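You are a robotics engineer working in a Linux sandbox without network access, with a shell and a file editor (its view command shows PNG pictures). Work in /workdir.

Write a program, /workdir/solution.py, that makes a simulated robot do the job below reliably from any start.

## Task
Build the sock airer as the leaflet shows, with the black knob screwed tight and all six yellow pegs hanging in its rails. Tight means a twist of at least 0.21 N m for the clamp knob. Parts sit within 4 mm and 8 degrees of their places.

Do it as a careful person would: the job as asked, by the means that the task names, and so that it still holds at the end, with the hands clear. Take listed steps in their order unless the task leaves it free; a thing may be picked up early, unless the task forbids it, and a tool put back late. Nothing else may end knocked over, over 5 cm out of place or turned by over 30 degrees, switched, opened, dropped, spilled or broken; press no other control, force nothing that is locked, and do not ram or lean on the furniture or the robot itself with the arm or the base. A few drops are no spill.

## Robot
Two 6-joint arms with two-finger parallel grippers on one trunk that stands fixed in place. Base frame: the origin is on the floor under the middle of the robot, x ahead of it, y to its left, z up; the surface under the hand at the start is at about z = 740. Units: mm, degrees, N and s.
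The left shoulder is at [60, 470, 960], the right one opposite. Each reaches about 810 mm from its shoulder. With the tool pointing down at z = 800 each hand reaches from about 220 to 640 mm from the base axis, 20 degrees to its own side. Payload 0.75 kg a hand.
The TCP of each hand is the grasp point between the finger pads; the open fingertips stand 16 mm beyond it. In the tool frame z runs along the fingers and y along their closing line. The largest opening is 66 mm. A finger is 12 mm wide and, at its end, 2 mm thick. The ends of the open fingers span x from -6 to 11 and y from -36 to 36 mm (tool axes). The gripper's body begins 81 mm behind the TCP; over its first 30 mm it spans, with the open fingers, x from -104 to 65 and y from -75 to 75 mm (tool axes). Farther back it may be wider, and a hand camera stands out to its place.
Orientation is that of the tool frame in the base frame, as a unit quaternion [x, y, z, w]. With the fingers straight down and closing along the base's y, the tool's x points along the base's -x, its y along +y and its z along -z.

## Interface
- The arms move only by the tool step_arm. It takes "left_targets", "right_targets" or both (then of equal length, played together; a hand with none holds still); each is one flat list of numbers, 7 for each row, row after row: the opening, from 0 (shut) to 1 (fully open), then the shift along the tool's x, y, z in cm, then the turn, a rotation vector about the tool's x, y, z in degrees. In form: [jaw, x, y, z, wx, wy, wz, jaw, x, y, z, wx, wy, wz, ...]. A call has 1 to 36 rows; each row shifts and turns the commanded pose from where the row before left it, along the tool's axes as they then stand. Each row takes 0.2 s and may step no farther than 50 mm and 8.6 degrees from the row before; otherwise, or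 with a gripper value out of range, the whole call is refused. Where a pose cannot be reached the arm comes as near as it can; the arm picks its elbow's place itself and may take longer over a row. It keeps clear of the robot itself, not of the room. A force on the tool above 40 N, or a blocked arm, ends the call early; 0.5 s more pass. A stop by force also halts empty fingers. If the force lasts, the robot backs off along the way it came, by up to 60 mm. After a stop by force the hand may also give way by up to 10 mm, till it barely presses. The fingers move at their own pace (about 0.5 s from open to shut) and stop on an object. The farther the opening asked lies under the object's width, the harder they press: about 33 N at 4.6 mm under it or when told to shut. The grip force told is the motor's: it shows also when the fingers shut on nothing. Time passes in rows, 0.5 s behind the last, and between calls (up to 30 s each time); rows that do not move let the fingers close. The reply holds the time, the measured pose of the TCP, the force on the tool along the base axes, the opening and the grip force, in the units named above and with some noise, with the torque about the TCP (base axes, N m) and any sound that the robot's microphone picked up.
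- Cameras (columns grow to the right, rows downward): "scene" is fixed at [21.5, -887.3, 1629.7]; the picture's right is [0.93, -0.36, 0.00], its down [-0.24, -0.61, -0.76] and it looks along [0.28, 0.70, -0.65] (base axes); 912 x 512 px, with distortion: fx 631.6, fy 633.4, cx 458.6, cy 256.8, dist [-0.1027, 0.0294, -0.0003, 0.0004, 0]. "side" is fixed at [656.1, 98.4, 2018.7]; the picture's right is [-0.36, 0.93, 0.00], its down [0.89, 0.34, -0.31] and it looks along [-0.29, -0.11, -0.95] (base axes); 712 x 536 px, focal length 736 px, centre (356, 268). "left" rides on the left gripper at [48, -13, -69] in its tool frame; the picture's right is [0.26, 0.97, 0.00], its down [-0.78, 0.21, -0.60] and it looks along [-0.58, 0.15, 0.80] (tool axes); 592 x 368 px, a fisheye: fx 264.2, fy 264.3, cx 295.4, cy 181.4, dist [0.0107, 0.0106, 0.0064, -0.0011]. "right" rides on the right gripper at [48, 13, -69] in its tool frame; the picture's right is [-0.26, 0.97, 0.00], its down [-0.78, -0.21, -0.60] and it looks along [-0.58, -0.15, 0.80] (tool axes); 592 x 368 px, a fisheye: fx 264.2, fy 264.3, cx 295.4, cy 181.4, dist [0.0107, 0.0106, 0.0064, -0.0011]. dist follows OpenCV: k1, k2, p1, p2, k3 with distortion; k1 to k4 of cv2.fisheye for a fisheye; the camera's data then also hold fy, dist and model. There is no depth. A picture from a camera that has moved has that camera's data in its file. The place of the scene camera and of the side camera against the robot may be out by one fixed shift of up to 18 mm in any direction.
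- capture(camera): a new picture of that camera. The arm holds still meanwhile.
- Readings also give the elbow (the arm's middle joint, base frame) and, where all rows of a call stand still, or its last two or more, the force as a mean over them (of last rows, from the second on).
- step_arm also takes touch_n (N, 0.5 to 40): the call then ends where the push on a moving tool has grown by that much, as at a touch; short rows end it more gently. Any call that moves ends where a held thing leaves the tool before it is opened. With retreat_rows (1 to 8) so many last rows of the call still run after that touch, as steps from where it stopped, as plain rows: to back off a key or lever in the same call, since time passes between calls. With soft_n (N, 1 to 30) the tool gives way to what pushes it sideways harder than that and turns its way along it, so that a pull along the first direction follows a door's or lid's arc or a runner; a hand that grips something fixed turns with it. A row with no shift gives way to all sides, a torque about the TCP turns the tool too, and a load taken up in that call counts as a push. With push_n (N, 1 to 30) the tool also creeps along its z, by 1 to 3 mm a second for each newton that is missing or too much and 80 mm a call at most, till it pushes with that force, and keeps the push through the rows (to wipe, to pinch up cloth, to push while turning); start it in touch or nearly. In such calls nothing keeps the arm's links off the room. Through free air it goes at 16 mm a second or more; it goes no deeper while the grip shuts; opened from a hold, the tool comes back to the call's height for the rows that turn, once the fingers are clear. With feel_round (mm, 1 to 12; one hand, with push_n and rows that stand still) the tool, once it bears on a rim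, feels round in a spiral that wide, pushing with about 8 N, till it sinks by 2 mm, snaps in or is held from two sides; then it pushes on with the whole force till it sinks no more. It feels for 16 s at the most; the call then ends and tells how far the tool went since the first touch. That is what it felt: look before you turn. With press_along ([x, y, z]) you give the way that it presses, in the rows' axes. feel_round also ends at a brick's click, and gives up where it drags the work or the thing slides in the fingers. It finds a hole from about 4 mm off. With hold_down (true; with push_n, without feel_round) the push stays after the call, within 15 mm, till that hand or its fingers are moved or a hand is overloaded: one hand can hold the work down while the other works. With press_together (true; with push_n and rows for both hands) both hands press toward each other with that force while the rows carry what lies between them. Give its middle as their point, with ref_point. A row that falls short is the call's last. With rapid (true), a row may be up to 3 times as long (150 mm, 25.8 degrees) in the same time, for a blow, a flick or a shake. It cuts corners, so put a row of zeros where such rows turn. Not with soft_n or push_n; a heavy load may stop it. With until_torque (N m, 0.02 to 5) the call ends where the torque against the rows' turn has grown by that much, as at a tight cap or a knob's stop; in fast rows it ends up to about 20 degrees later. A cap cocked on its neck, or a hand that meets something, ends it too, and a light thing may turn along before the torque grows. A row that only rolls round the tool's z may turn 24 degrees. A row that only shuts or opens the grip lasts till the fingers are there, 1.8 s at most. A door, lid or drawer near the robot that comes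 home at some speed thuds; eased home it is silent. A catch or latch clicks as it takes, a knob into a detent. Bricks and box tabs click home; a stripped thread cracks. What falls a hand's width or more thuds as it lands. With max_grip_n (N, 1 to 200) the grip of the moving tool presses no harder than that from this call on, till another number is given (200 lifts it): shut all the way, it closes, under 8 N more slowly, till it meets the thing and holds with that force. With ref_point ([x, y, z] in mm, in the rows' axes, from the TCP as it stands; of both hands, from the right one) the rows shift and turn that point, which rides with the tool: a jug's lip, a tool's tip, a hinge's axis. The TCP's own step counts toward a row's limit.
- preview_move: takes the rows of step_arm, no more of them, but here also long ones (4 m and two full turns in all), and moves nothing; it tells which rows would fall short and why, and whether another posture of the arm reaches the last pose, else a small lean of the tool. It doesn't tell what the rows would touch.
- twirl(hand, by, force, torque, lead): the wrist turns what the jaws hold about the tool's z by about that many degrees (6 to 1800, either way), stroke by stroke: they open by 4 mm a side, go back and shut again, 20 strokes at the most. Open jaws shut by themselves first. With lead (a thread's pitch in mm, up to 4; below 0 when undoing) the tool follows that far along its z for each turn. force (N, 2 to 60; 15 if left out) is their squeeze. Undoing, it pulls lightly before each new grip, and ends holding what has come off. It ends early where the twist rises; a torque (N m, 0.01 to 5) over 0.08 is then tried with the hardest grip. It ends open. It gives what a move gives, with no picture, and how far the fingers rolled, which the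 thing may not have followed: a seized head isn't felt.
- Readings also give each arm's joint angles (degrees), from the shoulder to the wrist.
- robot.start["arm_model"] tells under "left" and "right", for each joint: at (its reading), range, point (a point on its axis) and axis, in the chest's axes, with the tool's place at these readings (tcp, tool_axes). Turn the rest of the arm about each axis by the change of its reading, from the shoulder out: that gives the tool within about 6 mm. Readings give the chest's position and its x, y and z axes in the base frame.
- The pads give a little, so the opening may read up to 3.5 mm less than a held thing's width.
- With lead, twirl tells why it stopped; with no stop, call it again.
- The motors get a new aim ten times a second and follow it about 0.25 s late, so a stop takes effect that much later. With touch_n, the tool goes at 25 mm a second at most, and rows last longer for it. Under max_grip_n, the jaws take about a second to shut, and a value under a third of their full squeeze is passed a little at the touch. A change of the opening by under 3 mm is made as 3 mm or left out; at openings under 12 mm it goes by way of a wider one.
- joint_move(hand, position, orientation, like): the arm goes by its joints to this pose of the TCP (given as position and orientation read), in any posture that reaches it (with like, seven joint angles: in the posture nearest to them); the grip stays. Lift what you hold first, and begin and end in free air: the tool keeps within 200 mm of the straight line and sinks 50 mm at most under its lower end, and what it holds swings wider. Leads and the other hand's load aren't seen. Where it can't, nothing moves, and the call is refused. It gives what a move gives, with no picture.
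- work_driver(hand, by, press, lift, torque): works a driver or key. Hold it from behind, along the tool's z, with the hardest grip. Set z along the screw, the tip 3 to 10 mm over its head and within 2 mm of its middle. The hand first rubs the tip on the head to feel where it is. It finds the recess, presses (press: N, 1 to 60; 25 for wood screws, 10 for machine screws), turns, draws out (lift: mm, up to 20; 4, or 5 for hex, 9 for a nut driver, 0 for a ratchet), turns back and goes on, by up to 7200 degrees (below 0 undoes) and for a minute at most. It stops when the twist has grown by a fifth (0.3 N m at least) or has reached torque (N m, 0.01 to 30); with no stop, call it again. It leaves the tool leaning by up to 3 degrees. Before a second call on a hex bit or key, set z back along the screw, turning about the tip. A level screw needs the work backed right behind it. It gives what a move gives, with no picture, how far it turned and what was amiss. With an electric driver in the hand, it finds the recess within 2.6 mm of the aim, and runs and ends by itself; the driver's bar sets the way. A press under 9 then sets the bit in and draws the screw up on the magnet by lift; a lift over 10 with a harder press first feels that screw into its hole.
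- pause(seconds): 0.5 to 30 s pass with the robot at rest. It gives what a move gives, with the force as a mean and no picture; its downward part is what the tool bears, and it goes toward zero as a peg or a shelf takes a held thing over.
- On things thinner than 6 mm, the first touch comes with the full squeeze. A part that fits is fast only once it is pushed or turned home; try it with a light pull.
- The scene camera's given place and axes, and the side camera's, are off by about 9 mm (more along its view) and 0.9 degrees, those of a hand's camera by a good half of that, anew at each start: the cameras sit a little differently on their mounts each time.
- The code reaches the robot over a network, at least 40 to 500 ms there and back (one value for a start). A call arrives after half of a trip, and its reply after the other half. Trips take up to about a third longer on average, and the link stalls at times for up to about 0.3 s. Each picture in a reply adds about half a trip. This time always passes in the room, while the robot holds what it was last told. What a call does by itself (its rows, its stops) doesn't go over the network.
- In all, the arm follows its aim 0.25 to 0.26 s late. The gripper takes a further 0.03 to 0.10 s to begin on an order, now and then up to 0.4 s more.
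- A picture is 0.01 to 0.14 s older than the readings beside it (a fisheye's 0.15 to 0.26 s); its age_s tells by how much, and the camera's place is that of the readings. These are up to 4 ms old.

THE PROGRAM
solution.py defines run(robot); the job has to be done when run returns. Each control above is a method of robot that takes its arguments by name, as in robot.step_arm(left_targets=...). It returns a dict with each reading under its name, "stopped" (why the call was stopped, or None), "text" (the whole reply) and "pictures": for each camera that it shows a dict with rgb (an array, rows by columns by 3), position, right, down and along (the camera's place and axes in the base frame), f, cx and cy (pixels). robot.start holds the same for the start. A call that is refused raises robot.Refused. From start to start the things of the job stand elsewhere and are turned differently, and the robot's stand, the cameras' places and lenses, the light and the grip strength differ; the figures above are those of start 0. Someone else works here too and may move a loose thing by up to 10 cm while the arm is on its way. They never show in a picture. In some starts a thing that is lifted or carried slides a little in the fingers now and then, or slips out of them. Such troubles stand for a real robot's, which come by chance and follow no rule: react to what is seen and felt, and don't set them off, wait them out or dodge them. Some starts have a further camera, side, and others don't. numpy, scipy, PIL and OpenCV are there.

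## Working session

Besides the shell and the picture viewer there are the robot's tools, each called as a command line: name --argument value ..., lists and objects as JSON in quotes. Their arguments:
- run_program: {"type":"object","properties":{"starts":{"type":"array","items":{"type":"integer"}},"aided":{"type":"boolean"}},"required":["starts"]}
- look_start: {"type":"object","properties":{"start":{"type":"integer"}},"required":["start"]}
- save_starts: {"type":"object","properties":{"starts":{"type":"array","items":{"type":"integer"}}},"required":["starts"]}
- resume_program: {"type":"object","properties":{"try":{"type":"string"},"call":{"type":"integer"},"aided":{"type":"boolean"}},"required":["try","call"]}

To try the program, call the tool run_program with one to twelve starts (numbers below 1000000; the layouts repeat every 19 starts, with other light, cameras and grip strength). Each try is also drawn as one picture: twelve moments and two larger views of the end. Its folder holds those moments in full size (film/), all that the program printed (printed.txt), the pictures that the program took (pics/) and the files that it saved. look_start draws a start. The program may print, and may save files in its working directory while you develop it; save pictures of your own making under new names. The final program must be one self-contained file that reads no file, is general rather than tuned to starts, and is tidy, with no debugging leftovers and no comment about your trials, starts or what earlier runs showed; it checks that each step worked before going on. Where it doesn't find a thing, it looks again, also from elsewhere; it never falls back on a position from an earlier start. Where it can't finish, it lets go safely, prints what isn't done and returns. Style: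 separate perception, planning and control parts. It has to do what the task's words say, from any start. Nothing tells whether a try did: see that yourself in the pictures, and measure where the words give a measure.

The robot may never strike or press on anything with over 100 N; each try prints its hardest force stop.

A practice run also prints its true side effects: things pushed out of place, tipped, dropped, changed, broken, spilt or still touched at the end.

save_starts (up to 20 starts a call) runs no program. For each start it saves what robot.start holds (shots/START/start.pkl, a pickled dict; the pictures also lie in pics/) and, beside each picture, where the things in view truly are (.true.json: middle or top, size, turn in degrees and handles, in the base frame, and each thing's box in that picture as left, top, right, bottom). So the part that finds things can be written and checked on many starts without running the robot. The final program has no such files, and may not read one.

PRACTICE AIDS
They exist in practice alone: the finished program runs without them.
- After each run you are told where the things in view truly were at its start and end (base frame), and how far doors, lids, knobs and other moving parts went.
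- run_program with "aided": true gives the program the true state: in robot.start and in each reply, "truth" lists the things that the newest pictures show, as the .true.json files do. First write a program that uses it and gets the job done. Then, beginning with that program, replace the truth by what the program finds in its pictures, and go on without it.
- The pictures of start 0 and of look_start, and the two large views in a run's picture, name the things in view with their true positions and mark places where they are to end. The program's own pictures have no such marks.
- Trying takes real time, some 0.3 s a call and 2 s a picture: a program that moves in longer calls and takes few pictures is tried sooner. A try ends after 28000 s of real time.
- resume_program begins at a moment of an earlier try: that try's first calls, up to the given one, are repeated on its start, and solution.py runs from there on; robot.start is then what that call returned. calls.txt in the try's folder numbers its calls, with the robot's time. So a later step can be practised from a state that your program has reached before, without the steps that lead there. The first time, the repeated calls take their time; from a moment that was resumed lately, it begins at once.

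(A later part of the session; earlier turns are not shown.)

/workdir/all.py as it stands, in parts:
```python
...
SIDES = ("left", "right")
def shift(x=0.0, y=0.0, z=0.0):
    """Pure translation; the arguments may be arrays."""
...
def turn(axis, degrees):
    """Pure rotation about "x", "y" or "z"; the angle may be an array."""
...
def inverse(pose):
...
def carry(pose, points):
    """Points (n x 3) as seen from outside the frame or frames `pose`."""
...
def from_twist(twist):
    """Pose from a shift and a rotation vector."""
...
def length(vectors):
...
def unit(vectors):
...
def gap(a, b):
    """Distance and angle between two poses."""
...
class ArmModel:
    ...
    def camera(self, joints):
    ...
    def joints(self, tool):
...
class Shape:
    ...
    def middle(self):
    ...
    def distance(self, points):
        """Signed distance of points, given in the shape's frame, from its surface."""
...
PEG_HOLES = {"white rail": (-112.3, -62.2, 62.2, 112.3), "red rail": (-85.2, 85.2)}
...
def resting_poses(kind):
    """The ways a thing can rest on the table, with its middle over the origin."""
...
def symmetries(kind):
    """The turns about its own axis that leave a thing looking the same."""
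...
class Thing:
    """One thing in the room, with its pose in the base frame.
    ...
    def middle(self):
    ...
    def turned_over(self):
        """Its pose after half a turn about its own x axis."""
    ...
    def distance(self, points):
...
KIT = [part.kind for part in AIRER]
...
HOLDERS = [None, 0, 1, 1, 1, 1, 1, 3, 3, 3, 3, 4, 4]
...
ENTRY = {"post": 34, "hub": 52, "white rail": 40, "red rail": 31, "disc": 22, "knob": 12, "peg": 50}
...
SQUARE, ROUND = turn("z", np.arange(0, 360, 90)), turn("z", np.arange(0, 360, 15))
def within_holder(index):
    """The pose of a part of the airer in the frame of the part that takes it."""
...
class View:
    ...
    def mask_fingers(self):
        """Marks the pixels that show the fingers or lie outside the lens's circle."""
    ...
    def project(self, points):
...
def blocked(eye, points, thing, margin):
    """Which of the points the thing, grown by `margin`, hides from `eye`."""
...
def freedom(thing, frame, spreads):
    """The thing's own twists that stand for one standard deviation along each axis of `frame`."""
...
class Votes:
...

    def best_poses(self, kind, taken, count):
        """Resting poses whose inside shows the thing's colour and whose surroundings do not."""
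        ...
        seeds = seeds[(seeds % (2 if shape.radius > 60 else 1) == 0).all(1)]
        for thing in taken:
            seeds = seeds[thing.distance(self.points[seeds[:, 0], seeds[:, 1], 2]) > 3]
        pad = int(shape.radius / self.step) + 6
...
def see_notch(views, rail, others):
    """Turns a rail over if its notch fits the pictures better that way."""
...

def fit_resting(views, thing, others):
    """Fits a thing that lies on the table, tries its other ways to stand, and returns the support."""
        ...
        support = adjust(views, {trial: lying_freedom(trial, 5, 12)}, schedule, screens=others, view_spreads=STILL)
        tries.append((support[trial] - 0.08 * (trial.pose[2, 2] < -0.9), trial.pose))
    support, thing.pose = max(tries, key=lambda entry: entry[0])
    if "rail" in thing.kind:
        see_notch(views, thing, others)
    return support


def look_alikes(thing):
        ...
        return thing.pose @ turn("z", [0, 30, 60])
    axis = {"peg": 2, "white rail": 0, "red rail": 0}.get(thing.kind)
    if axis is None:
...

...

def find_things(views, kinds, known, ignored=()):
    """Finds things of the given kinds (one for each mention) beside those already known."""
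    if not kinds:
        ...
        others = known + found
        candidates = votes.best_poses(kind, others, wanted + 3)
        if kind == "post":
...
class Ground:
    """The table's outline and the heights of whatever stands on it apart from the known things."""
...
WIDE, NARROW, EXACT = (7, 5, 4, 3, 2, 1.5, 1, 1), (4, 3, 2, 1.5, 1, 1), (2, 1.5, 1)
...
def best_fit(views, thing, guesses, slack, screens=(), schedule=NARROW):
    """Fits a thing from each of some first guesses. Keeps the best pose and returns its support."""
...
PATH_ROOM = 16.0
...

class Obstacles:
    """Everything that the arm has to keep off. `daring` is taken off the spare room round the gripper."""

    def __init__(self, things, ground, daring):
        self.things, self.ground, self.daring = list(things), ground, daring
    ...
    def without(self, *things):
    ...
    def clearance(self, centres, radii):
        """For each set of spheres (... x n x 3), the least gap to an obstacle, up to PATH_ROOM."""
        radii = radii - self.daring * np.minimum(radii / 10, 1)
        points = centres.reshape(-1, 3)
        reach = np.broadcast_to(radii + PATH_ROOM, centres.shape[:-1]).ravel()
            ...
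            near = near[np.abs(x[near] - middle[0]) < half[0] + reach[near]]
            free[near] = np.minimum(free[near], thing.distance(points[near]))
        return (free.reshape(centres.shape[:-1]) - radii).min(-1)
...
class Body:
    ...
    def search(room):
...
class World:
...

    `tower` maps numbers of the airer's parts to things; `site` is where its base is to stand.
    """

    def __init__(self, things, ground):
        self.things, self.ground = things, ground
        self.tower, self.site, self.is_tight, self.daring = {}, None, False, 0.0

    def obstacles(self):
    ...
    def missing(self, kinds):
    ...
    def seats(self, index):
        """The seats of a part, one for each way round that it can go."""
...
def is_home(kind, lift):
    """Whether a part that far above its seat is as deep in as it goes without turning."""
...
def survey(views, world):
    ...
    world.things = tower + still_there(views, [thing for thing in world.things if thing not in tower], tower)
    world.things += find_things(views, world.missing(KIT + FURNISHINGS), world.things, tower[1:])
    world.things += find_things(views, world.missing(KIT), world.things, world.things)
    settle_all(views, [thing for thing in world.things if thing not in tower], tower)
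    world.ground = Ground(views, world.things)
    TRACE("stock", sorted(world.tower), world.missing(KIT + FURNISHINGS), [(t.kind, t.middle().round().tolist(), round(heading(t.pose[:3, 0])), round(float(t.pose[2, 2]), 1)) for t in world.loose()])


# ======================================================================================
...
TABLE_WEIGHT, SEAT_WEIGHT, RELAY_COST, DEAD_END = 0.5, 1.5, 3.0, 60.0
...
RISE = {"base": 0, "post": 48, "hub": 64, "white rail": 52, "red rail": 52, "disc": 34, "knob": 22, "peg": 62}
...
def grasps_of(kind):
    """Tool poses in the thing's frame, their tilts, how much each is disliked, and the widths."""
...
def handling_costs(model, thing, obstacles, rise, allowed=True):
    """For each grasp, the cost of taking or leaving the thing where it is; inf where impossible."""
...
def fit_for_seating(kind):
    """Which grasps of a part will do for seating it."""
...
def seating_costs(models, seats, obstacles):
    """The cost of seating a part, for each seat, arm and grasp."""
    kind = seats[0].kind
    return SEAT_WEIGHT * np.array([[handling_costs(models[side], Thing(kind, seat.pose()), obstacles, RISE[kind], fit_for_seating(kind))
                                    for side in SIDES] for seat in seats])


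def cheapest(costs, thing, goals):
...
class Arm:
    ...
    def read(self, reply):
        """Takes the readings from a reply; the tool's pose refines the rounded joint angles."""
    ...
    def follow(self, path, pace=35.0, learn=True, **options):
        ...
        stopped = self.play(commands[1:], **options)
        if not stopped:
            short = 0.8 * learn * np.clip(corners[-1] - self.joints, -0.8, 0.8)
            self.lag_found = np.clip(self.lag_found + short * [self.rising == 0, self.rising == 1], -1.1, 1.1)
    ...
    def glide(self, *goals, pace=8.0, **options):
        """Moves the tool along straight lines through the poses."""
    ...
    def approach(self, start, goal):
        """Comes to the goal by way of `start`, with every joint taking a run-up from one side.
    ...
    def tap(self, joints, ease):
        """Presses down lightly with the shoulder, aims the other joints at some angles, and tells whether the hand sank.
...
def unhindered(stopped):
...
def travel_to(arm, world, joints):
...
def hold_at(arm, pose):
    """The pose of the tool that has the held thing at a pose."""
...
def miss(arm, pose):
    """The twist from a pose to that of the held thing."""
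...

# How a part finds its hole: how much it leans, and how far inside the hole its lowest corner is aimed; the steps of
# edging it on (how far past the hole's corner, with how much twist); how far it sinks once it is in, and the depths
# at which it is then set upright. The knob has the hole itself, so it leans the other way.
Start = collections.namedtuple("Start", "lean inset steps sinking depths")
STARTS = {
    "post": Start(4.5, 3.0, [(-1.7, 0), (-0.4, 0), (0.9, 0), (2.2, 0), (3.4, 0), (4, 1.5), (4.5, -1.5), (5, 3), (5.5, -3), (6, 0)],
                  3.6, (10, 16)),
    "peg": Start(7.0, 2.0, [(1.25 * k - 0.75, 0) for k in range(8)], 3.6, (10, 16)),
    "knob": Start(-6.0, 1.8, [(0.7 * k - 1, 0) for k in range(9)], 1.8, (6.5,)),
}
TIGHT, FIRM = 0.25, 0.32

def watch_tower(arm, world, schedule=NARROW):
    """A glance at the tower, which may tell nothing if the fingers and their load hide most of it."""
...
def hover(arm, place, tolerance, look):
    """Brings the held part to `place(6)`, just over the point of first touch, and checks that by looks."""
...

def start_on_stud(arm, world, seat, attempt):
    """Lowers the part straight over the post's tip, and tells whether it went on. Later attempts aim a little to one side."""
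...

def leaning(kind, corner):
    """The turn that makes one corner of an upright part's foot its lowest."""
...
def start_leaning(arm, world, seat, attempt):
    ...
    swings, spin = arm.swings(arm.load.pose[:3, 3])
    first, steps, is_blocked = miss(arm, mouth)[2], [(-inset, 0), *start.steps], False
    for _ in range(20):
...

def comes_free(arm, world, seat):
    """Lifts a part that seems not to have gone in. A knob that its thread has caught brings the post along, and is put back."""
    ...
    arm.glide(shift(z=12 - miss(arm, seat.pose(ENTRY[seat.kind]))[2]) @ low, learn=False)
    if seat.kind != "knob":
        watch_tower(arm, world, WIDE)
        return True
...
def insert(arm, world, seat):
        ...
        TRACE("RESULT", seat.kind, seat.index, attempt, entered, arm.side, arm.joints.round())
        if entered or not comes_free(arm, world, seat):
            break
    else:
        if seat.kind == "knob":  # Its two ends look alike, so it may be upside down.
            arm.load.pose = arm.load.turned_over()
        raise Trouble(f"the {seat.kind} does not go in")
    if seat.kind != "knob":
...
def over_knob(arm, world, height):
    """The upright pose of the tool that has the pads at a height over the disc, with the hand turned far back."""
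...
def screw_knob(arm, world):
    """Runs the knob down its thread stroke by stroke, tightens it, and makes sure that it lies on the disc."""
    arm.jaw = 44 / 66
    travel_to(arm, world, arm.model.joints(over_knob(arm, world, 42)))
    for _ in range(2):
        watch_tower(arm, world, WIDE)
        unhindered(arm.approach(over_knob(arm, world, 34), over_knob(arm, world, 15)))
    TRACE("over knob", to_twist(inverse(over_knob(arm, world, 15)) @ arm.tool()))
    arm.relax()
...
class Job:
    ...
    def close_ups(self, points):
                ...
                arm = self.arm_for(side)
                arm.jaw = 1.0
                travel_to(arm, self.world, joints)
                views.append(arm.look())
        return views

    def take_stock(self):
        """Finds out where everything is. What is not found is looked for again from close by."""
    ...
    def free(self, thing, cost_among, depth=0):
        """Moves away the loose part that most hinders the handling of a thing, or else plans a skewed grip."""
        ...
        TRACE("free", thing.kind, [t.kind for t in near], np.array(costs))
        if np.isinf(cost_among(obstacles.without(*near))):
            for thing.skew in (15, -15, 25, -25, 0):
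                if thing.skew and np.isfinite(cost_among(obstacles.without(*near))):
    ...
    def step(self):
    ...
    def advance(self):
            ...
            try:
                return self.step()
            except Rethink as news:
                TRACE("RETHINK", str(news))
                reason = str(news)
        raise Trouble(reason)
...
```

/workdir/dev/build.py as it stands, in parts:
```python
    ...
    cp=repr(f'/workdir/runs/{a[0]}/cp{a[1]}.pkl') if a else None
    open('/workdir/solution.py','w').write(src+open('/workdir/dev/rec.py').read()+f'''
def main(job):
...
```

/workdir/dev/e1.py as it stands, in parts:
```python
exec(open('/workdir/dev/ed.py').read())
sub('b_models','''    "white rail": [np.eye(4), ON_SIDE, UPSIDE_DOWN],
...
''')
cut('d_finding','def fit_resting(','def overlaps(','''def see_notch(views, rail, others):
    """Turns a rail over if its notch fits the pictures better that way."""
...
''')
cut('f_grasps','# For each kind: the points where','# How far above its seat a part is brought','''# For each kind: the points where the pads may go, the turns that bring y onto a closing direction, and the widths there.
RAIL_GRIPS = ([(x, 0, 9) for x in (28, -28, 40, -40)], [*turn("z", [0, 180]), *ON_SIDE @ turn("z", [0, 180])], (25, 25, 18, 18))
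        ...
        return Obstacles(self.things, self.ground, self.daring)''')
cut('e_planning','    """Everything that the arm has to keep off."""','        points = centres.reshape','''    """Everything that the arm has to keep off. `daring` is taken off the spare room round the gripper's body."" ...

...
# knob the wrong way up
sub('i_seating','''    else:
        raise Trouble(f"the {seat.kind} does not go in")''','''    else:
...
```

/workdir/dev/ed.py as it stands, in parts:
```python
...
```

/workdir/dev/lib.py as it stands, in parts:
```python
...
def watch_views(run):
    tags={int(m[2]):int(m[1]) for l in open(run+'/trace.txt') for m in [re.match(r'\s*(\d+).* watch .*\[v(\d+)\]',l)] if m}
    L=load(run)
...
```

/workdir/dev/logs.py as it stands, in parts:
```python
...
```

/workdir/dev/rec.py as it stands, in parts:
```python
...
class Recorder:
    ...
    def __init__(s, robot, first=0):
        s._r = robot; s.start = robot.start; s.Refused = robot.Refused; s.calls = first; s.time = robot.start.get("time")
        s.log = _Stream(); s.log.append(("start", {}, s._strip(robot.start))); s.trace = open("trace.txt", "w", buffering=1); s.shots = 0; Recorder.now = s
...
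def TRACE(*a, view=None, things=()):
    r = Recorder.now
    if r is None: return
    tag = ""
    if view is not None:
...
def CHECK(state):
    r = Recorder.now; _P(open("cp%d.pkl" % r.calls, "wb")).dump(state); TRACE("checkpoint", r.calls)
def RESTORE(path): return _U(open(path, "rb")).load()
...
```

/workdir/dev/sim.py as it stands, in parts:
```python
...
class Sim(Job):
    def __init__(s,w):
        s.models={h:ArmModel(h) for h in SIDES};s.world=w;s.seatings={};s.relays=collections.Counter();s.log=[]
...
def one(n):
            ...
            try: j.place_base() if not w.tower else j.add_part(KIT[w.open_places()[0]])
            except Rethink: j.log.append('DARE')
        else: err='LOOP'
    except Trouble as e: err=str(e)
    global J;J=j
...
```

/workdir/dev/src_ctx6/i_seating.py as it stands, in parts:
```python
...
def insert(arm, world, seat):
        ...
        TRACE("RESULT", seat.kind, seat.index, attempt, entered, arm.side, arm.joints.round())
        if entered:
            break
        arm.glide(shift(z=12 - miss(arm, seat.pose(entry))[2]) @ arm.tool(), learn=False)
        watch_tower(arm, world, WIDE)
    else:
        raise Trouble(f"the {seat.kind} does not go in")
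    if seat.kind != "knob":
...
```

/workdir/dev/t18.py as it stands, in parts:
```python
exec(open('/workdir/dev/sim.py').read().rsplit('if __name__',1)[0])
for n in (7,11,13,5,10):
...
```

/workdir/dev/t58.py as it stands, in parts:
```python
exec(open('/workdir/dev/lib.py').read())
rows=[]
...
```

View /workdir/view/a.png

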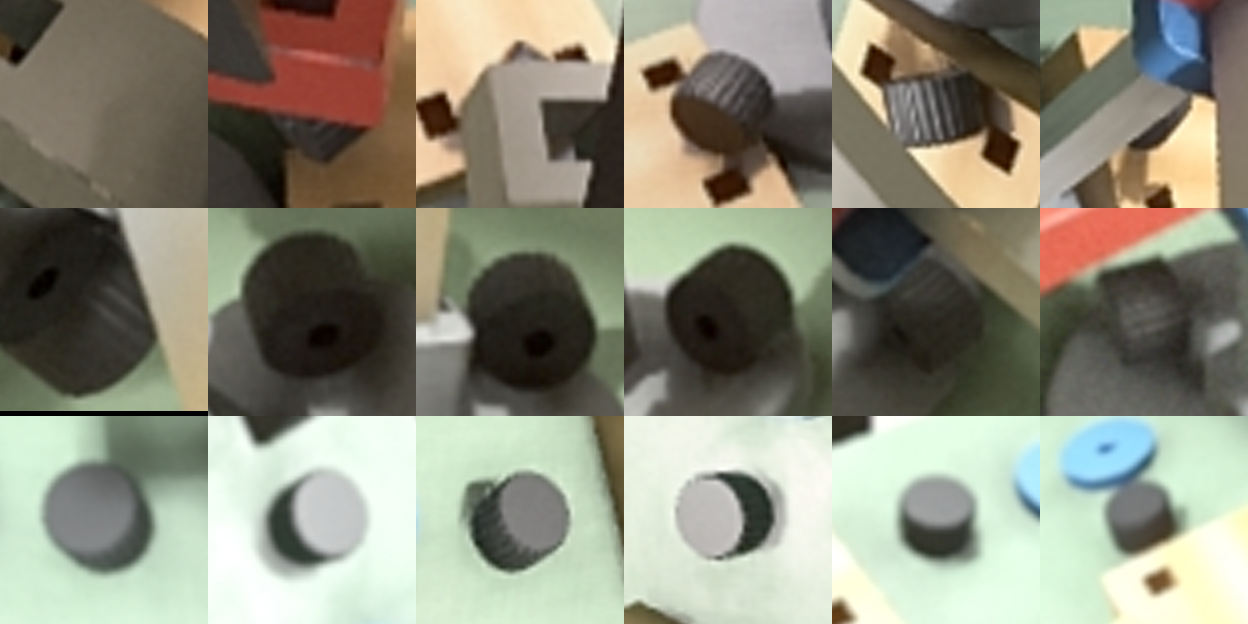

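```bash
cd /workdir; cat > /tmp/e3.py <<'EOF'
exec(open('/workdir/dev/ed.py').read())
# knob attitude
sub('d_finding','''def fit_resting(''','''def see_hole(views, knob, others):
    """Turns the knob over if the pictures show the dark spot of its hole on its top, or none on its foot."""
    spots, evidence = np.append([[0, 0, 0]], 8.5 * ROUND[::3, :3, 0], 0), 0
    for pose, sign in ((knob.pose, -1), (knob.turned_over(), 1)):
        points, darkness = carry(pose, spots), []
        for view in views:
            eye, cells = view.camera[:3, 3], view.cells(view.project(points))
            is_hidden = view.hidden[cells].any() or any(blocked(eye, points, other, 1).any() for other in others if other is not knob)
            if unit(points[0] - eye) @ pose[:3, 2] > 0.5 and length(points[0] - eye) < 450 and not is_hidden:
                middle, *around = view.image[cells].mean(1) + 5
                darkness.append(np.log(np.percentile(around, 25) / middle))
        TRACE("hole", sign, np.array(darkness))
        evidence += sign * (np.median(darkness) - 0.16) if darkness else 0
    if evidence > 0:
        knob.pose = knob.turned_over()


def fit_resting(''')
sub('d_finding','support[trial] - 0.08 * (trial.pose[2, 2] < -0.9)','support[trial] - 0.04 * (1 - trial.pose[2, 2])')
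sub('d_finding','''        see_notch(views, thing, others)
    return support''','''        see_notch(views, thing, others)
    if thing.kind == "knob":
        see_hole(views, thing, others)
    return support''')
sub('d_finding','''    axis = {"peg": 2,''','''    if thing.kind == "knob":
        upright, lying = resting_poses("knob")
        return shift(*thing.middle()[:2]) @ np.array([upright, *turn("z", np.arange(0, 180, 30)) @ lying])
    axis = {"peg": 2,''')
sub('i_seating','''        if seat.kind == "knob":  # Its two ends look alike, so it may be upside down.
            arm.load.pose = arm.load.turned_over()
''','')
# foreign things
sub('d_finding','''def find_things(views, kinds, known, ignored=()):
    """Finds things of the given kinds (one for each mention) beside those already known."""''','''def find_things(views, kinds, known, ignored=(), foreign=None):
    """Finds things of the given kinds (one for each mention) beside those already known, and off the `foreign` ground."""''')
sub('d_finding','candidates = votes.best_poses(kind, others, wanted + 3)','candidates = votes.best_poses(kind, others, wanted + 3, foreign)')
sub('d_finding','def best_poses(self, kind, taken, count):','def best_poses(self, kind, taken, count, foreign):')
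sub('d_finding','''        for thing in taken:
            seeds =''','''        for thing in [*taken, foreign] if foreign else taken:
            seeds =''')
sub('e_world','''`site` is where its base is to stand.
''','''`site` is where its base is to stand.
    `foreign` is the ground as it was when the whole kit was first found: nothing that it shows is a part.
''')
sub('e_world','''        self.things, self.ground = things, ground
        self.tower''','''        self.things, self.ground, self.foreign = things, ground, None
        self.tower''')
sub('e_world','world.things, tower[1:])','world.things, tower[1:], world.foreign)')
sub('e_world','world.things, world.things)','world.things, world.things, world.foreign)')
sub('e_world','''    world.ground = Ground(views, world.things)
''','''    world.ground = Ground(views, world.things)
    if not world.foreign and not world.missing(KIT):
        world.foreign = world.ground
''')
# daring only toward the kit and its blocks, and for one step
cut('e_planning','class Obstacles','    def __init__','''class Obstacles:
    """Everything that the arm has to keep off. `daring` is taken off the spare room between the gripper and the kit."""

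''')
sub('e_planning','''        radii = radii - self.daring * np.minimum(radii / 10, 1)
''','')
sub('e_planning','''            free[near] = np.minimum(free[near], thing.distance(points[near]))''','''            allowance = self.daring * (thing.kind != "cover") * np.minimum((reach[near] - PATH_ROOM) / 10, 1)
            free[near] = np.minimum(free[near], thing.distance(points[near]) + allowance)''')
sub('j_job','''                return self.step()
''','''                self.step()
                self.world.daring = 0
                return
''')
sub('j_job','''        if np.isinf(cost_among(obstacles.without(*near))):
''','''        if np.isfinite(cost_among(obstacles)):
            near = []
        elif np.isinf(cost_among(obstacles.without(*near))):
''')
# seating tilt
sub('f_grasps','''    kind = seats[0].kind
    return SEAT_WEIGHT * np.array([[handling_costs(models[side], Thing(kind, seat.pose()), obstacles, RISE[kind], fit_for_seating(kind))
                                    for side in SIDES] for seat in seats])''','''    kind = seats[0].kind
    slant = np.maximum(np.abs(grasps_of(kind)[1]) - 22.5, 0) * (kind != "peg")
    costs = [[handling_costs(models[side], Thing(kind, seat.pose()), obstacles, RISE[kind], fit_for_seating(kind)) for side in SIDES]
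             for seat in seats]
    return SEAT_WEIGHT * np.array(costs) + (slant / 5) ** 2''')
# seating
cut('i_seating','def start_on_stud','def leaning','''def aside(attempt):
    """A small shift of the aim, another one for each attempt after the second."""
    return shift(*turn("z", 137 * attempt)[:3, 0] * 1.2 * (attempt > 1))


def start_on_stud(arm, world, seat, attempt):
    """Lowers the part straight over the post's tip, and tells whether it went on."""
    entry = ENTRY[seat.kind]
    hover(arm, lambda height: seat.pose(entry + height) @ aside(attempt), 0.9, lambda: watch_tower(arm, world))
    for depth, least in ((7, 2), (13, 8)):
        arm.glide(hold_at(arm, seat.pose(entry - depth) @ aside(attempt)), pace=4, learn=False)
        watch_tower(arm, world, WIDE)
        TRACE("sunk", miss(arm, seat.pose(entry)), arm.force)
        if miss(arm, seat.pose(entry))[2] > -least:
            return False
    return True


def find_notch(arm, world, seat):
    """Lines the red rail up just over the white one, till their notches go into each other."""
    for attempt in range(5):
        hover(arm, lambda height: seat.pose(7 + height) @ aside(attempt), 0.7, lambda: watch_tower(arm, world))
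        arm.glide(hold_at(arm, seat.pose(2) @ aside(attempt)), pace=4, learn=False)
        watch_tower(arm, world, WIDE)
        TRACE("notch", attempt, miss(arm, seat.pose()), arm.force)
        if miss(arm, seat.pose())[2] < 6:
            break


''')
cut('i_seating','    first, steps, is_blocked =','def comes_free','''    first, steps, is_blocked, rim = miss(arm, mouth)[2], [(-inset, 0), *start.steps], False, 0.0
    for _ in range(20):
        offset, steps = miss(arm, mouth)[:3], steps[is_blocked:]
        if is_blocked and kind == "knob":  # It sinks too little to be judged by its height alone.
            rim = max(rim, offset[2] - 0.5)
        if offset[2] < rim - start.sinking - 0.6 or is_blocked and offset @ corner > 10 or not steps:
            break
        way = mouth[:3, :3] @ ((inset + steps[0][0]) * corner + (offset[2] - first - 2) * Z)
        is_blocked = not arm.tap(aim + way @ swings + steps[0][1] * spin, is_blocked)
        TRACE("tap", steps[0], miss(arm, mouth)[:3] * (corner + Z), miss(arm, mouth)[5], shoulder_torque(arm))
    return miss(arm, mouth)[2] < rim - start.sinking and set_upright(arm, world, seat)


def set_upright(arm, world, seat):
    """Stands a part up that leans in its hole, pushing it on, and tells whether it went deeper."""
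    start, mouth = STARTS[seat.kind], seat.pose(ENTRY[seat.kind])
    arm.drift = mouth @ from_twist(miss(arm, mouth) * [-0.5, -0.5, 0, 0, 0, -1]) @ inverse(mouth) @ arm.drift
    for depth in start.depths:
        for twist in start.twists:
            arm.glide(hold_at(arm, mouth @ shift(z=-depth) @ turn("z", twist)), pace=4, learn=False)
            if seat.kind == "knob":
                watch_tower(arm, world, WIDE)
            TRACE("upright", miss(arm, mouth), shoulder_torque(arm))
            if miss(arm, mouth)[2] < 4.5 - depth:
                break
        else:
            return False
    return True


''')
cut('i_seating','# How a part finds','TIGHT, FIRM','''# How a part finds its hole: how much it leans, and how far inside the hole its lowest corner is aimed; the steps of
# edging it on (how far past the hole's corner, with how much twist); how far it sinks once it is in; the depths at
# which it is then set upright, and the twists tried at each. The knob has the hole itself, so it leans the other way.
Start = collections.namedtuple("Start", "lean inset steps sinking depths twists")
STARTS = {
    "post": Start(4.5, 3.0, [(-1.7, 0), (-0.4, 0), (0.9, 0), (2.2, 0), (3.4, 0), (4, 1.5), (4.5, -1.5), (5, 3), (5.5, -3), (6, 0)],
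                  3.6, (10, 16), (0, 2, -2)),
    "peg": Start(7.0, 2.0, [(1.25 * k - 0.75, 0) for k in range(8)], 3.6, (10, 16), (0,)),
    "knob": Start(-6.0, 1.8, [(0.7 * k - 1, 0) for k in range(9)], 1.7, (6.5,), (0, 5)),
}
''')
sub('i_seating','''        if entered or not comes_free(arm, world, seat):
            break
''','''        if entered:
            break
        if not comes_free(arm, world, seat):
            set_upright(arm, world, seat)
            break
''')
sub('i_seating','''    if seat.kind != "knob":
        arm.glide(hold_at(arm, seat.pose(1''','''    if seat.kind == "red rail":
        find_notch(arm, world, seat)
    if seat.kind != "knob":
        arm.glide(hold_at(arm, seat.pose(1''')
sub('i_seating','''    arm.jaw = 44 / 66
    travel_to(arm, world, arm.model.joints(over_knob(arm, world, 42)))
    for _ in range(2):
        watch_tower(arm, world, WIDE)
        unhindered(arm.approach(over_knob(arm, world, 34), over_knob(arm, world, 15)))
''','''    arm.jaw = 1.0
    travel_to(arm, world, arm.model.joints(over_knob(arm, world, 50)))
    for height in (40, 15, 15):
        watch_tower(arm, world, WIDE)
        unhindered(arm.approach(over_knob(arm, world, height + 15), over_knob(arm, world, height)))
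''')
sub('g_control','''        if not stopped:
            short =''','''        if not stopped and self.force[2] < 22:
            short =''')
sub('/workdir/dev/rec.py','''    r = Recorder.now; _P(''','''    r = Recorder.now
    if r.calls - r.first > 1150: raise SystemError("dev cap")
    _P(''')
sub('/workdir/dev/rec.py','s.calls = first;','s.calls = s.first = first;')
sub('/workdir/dev/sim.py',"            except Rethink: j.log.append('DARE')\n","            except Rethink: j.log.append('DARE')\n            else: w.daring=0\n")
EOF
python /tmp/e3.py
cat > dev/t59.py <<'EOF'
# see_lift variants on logged SEATED views
exec(open('/workdir/dev/lib.py').read())
from multiprocessing import Pool
def variant(views,part,seated,highest,screens,sl,sch):
    s=best_fit(views,part,seated@shift(z=np.arange(0,highest+5,4.)),lambda f:freedom(f,f.pose,sl),screens,sch);return (inverse(seated)@part.pose)[2,3],s
def one(run):
    lv=logged_views(run);out=[]
    for l in open(run+'/trace.txt'):
        m=re.search(r'SEATED (\D+) (\S+) (\S+)\s+\[v(\d+)',l)
        if not m: continue
        n=int(m[4]);v,(part,),k=lv[n];_,th,_=lv[n-1];v.camera,v.tool=k['camera'],k['tool'];v.mask_fingers();kind=m[1]
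        if kind=='peg': 
            rail=min([t for t in th if 'rail' in t.kind],key=lambda t:t.distance(part.middle()[None])[0]);seated=min([rail.pose@shift(x,0,-32) for x in PEG_HOLES[rail.kind]],key=lambda p:length(p[:2,3]-part.pose[:2,3]))
        else: i=KIT.index(kind);seated=th[HOLDERS[i]].pose@within_holder(i)
        seated=min(seated@symmetries(kind),key=lambda p:gap(p,part.pose)[1])
        out.append((run[-11:],n,kind,[variant([v],Thing(kind,seated),seated,ENTRY[kind],th,*a) for a in(([.4,.4,1.5,.7,.7,2],EXACT),([.4,.4,1.5,.7,.7,2],NARROW),([1,1,1.5,1.5,1.5,3],NARROW),([1,1,1.5,1.5,1.5,3],WIDE))]))
    return out
with Pool(2) as p: R=sum(p.map(one,sorted(glob.glob('/workdir/runs/03[47]_*'))),[])
for kind in dict.fromkeys(KIT[1:]):
    a=np.array([r[3] for r in R if r[2]==kind]);print(kind,len(a),'median sup',np.median(a[:,:,1],0),'lift sd',np.median(np.abs(a[:,:,0]-np.median(a[:,0,0])),0))
for r in R:
    a=np.array(r[3])
    if a[:,1].min()<.4 or not all(is_home(r[2],l) for l in a[:,0]): print(*r[:3],' '.join('%.0f/%.2f'%tuple(x) for x in a))
EOF
export OMP_NUM_THREADS=1; python dev/t59.py
```

```text
post 16 median sup [0.58 0.61 0.62 0.65] lift sd [0.31 0.57 0.56 0.6 ]
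hub 16 median sup [0.74 0.76 0.8  0.8 ] lift sd [0.48 0.49 0.41 0.41]
white rail 16 median sup [0.76 0.77 0.79 0.79] lift sd [0.18 0.15 0.38 0.38]
red rail 17 median sup [0.72 0.74 0.75 0.75] lift sd [0.14 0.27 0.21 0.32]
disc 16 median sup [0.69 0.7  0.74 0.73] lift sd [0.25 0.27 0.26 0.27]
knob 15 median sup [0.51 0.53 0.6  0.6 ] lift sd [0.44 0.46 1.12 1.23]
peg 77 median sup [0.71 0.72 0.75 0.75] lift sd [0.55 0.63 0.74 0.71]
037_start30 64 red rail -0/0.17 8/0.26 8/0.26 8/0.31
037_start30 72 disc 8/0.66 9/0.67 9/0.70 9/0.70
037_start54 23 post -0/0.29 1/0.59 1/0.71 1/0.71
037_start54 63 knob 12/0.19 5/0.21 5/0.21 16/0.21
037_start55 20 post -1/0.21 -2/0.54 -2/0.56 0/0.67
037_start55 43 red rail 16/0.32 11/0.43 9/0.64 9/0.66
037_start55 85 knob 16/0.24 16/0.25 16/0.24 16/0.22
```

```bash
cd /workdir; ls; wc -l src/*
```

```text
__pycache__
all.py
dev
mont.py
pics
runs
shots
solution.py
src
start0
view
   174 src/a_geometry.py
   304 src/b_models.py
   285 src/c_vision.py
   300 src/d_finding.py
   176 src/d_watching.py
   168 src/e_planning.py
   142 src/e_world.py
   261 src/f_grasps.py
   187 src/g_control.py
   195 src/h_skills.py
   259 src/i_seating.py
   281 src/j_job.py
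  2732 total
```

```bash
cd /workdir; cat src/d_watching.py
```

```text
# ======================================================================================
# Perception: taking stock of the table, and close looks at single things
# ======================================================================================

WIDE, NARROW, EXACT = (7, 5, 4, 3, 2, 1.5, 1, 1), (4, 3, 2, 1.5, 1, 1), (2, 1.5, 1)
CLOSE_SPREADS = np.array([1.5, 1.5, 1.2, 0.25, 0.25, 0.25])
SURE, DOUBTFUL = 0.55, 0.33


def still_there(views, things, tower):
    """Those of the things that the pictures show where they were. A rail looks much the same when pushed along."""
    slacks = {thing: freedom(thing, shift(*thing.middle()), [3, 3, 0, 0, 0, 4]) for thing in things}
    supports = adjust(views, slacks, NARROW, screens=tower) if things else {}
    TRACE("still there", [(thing.kind, round(found, 2)) for thing, found in supports.items()])
    return [thing for thing in things if supports[thing] > {"cover": 0.12, "white rail": 0.7, "red rail": 0.7}.get(thing.kind, 0.45)]


def settle_all(views, things, tower):
    """Fits the things on the table and the arms' errors together, twice trying the things' other ways to lie."""
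    lying = [thing for thing in things if thing.lowest() < TABLE_Z + 8]
    for _ in range(2):
        adjust(views, {thing: lying_freedom(thing, 5, 5) for thing in lying}, (2.5, 1.5, 1, 1), screens=tower, calibrate=True)
        for thing in lying:
            if thing.kind in KIT:
                fit_resting(best_views(views, thing, 6), thing, [other for other in things + tower if other is not thing])


def best_fit(views, thing, guesses, slack, screens=(), schedule=NARROW):
    """Fits a thing from each of some first guesses. Keeps the best pose and returns its support."""
    fits = []
    for rank, pose in enumerate(guesses):
        thing.pose = pose
        support = adjust(views, {thing: slack(thing)}, schedule, screens=screens, view_spreads=STILL)[thing]
        fits.append((support - 0.02 * (rank > 0), thing.pose))
    support, thing.pose = max(fits, key=lambda fit: fit[0])
    return support


def see_loose(view, thing, screens):
    """Fits a loose thing in a close picture and returns the support."""
    def slack(fitted):
        return freedom(fitted, shift(*fitted.middle()), [4, 4, 0.5, 0.2, 0.2, 8])

    first = Thing(thing.kind, thing.pose)
    others = [other for other in screens if other is not thing]
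    support = best_fit([view], thing, [first.pose], slack, others, WIDE)
    if support < SURE:
        moves = likely_moves([view], [first], others, shift(*first.middle()), [14, 14, 0, 0, 0, 15])
        is_standing_peg = thing.kind == "peg" and abs(first.pose[2, 2]) > 0.9
        guesses = moves[:2, None] @ first.pose @ turn("z", [-30, 0, 30]) if is_standing_peg else moves @ first.pose
        support = best_fit([view], thing, [thing.pose, *guesses.reshape(-1, 4, 4)], slack, others)
    if "rail" in thing.kind and abs(thing.pose[2, 0]) < 0.1:
        moves = likely_moves([view], [thing], others, thing.pose, [110, 0, 0, 0, 0, 0])
        support = best_fit([view], thing, [thing.pose, *(moves @ thing.pose)], slack, others)
        see_notch([view], thing, others)
    if thing.kind in ("disc", "knob"):
        thing.pose = thing.pose @ turn("z", heading((inverse(thing.pose) @ first.pose)[:3, 0]))
    return support


def see_held(view, load, slide=0):
    """Fits a thing whose pose is given in the tool frame, hides it in the picture and returns the support.

    It may have slid by up to `slide` toward its foot.
    """
    def slack(fitted):
        return freedom(fitted, pad, [1.5, 0.5, 1.5, 0.7, 3, 1])

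    pad, first = view.tool @ shift(*PAD), Thing(load.kind, view.tool @ load.pose)
    held = copy.copy(first)
    support = best_fit([view], held, first.pose @ shift(z=-np.arange(0, slide + 1, 7.0)), slack)
    if support < SURE:
        slips = likely_moves([view], [first], [], pad, [8, 0, 10, 0, 28, 0])
        support = best_fit([view], held, [held.pose, *(slips @ first.pose)], slack)
    before, load.pose = load.pose, inverse(view.tool) @ held.pose
    TRACE("load", load.kind, support, to_twist(inverse(shift(*PAD)) @ load.pose @ inverse(before) @ shift(*PAD)))
    view.hidden |= view.covered_by(held.hulls())
    return support


def shown(view, things, screens):
    """How much of each thing's outline lies open to a view."""
    return np.array([EdgeSamples.of(view, thing, [*things, *screens]).worth.sum() for thing in things])


def fit_tower(views, parts, screens, schedule):
    """Fits the cameras and the parts built so far, and returns each one's support.

    The whole may shift and turn on the table, the post rocks in its socket, and each part may turn about it.
    The round base alone shows too little of how it is turned.
    """
    base = parts[0]
    socket = base.pose @ shift(z=(POST_SEAT + SOCKET_TOP) / 2)
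    turning = 1.0 if len(parts) > 1 else 0.05
    own = {part: freedom(part, part.pose, [0, 0, 0, 0, 0, turning]) for part in parts}
    joined = {part: freedom(part, socket, [1, 1, 0, *[0.7 * (part is not base)] * 2, 2 * turning]) for part in parts}
    return np.array(list(adjust(views, own, schedule, joined, screens, CLOSE_SPREADS).values()))


def stack_of(tower):
    return [tower[index] for index in range(KNOB + 1) if index in tower]


def tower_in_sight(views, tower, screens):
    """For each part of the stack, how much the views can tell of the tower by it."""
    parts = stack_of(tower)
    return sum(shown(view, parts, screens) for view in views) * [4 if "rail" in part.kind else 1 for part in parts]


def see_tower(views, tower, screens, schedule, reach=(12, 24)):
    """Fits the tower and returns the support. If that is poor, it searches so many mm and degrees around."""
    def place(poses):
        for part, pose in zip(parts, poses):
            part.pose = pose

    def fit(poses, widths):
        place(poses)
        support = np.average(fit_tower(views, parts, screens, widths), weights=weights)
        return support, [part.pose for part in parts], [(view.camera, view.tool) for view in views]

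    parts, weights = stack_of(tower), tower_in_sight(views, tower, screens) + 1e-3
    axis = shift(*parts[0].pose[:2, 3], TABLE_Z)
    plans = np.array([part.pose for part in AIRER[:len(parts)]])
    yaws = np.array([heading((part.pose @ inverse(plan))[:3, 0]) for part, plan in zip(parts, plans)])
    shared = yaws[min(len(parts) - 1, KIT.index("white rail"))]
    play = [6] + [1.5] * (len(parts) - 1)
    first = axis @ turn("z", shared + np.clip((yaws - shared + 180) % 360 - 180, np.negative(play), play)) @ plans
    best = fit(first, schedule)
    if best[0] < SURE:
        place(first)
        for view in views:
            view.place()
        moves = likely_moves(views, parts[:5], screens, axis, [reach[0], reach[0], 0, 0, 0, reach[1]])
        other = max((fit(move @ first, NARROW) for move in moves), key=lambda entry: entry[0])
        best = other if other[0] > max(best[0] + 0.06, SURE - 0.1) else best
    support, poses, cameras = best
    place(poses if support > DOUBTFUL else first)
    for view, placing in zip(views, cameras):
        view.camera, view.tool = placing
    for index in tower:
        if KIT[index] == "peg":
            tower[index].pose = tower[HOLDERS[index]].pose @ within_holder(index)
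    return support


def see_detail(view, thing, point, radius, screens):
    """Fits only the edges of a thing near a point. Returns the thing's pose by those, and their support."""
    def slack(fitted):
        return freedom(fitted, pose_of(fitted.pose[:3, :3], point), [1, 1, 0.2, 0.1, 0.1, 1])

    detail = thing.around(point, radius)
    support = best_fit([view], detail, [detail.pose], slack, [other for other in screens if other is not thing])
    return detail.pose, support


def see_lift(views, part, seated, highest, screens):
    """How far above the pose `seated` the pictures show a part, and the support for that."""
    def slack(fitted):
        return freedom(fitted, fitted.pose, [0.4, 0.4, 1.5, 0.7, 0.7, 2])

    support = best_fit(views, part, seated @ shift(z=np.arange(0, highest + 5, 4.0)), slack, screens, EXACT)
    return (inverse(seated) @ part.pose)[2, 3], support


def colour_share(views, thing, screens):
    """How much of the thing's open surface the pictures show in its colour."""
    points = carry(thing.pose, thing.shape.cloud(3.0, -99, -2))
    own = [COLOURS.index(name) for name in thing.shape.looks() + ("wood",) * (thing.kind == "peg")]
    hits = [np.zeros(3)]
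    for view in views:
        cells = view.cells(view.project(points))
        hidden = [blocked(view.camera[:3, 3], points, other, 0.5) for other in screens if other is not thing]
        hits.append(np.isin(view.labels[cells], own)[~np.any([view.hidden[cells], *hidden], 0)])
    return np.concatenate(hits).mean()
```

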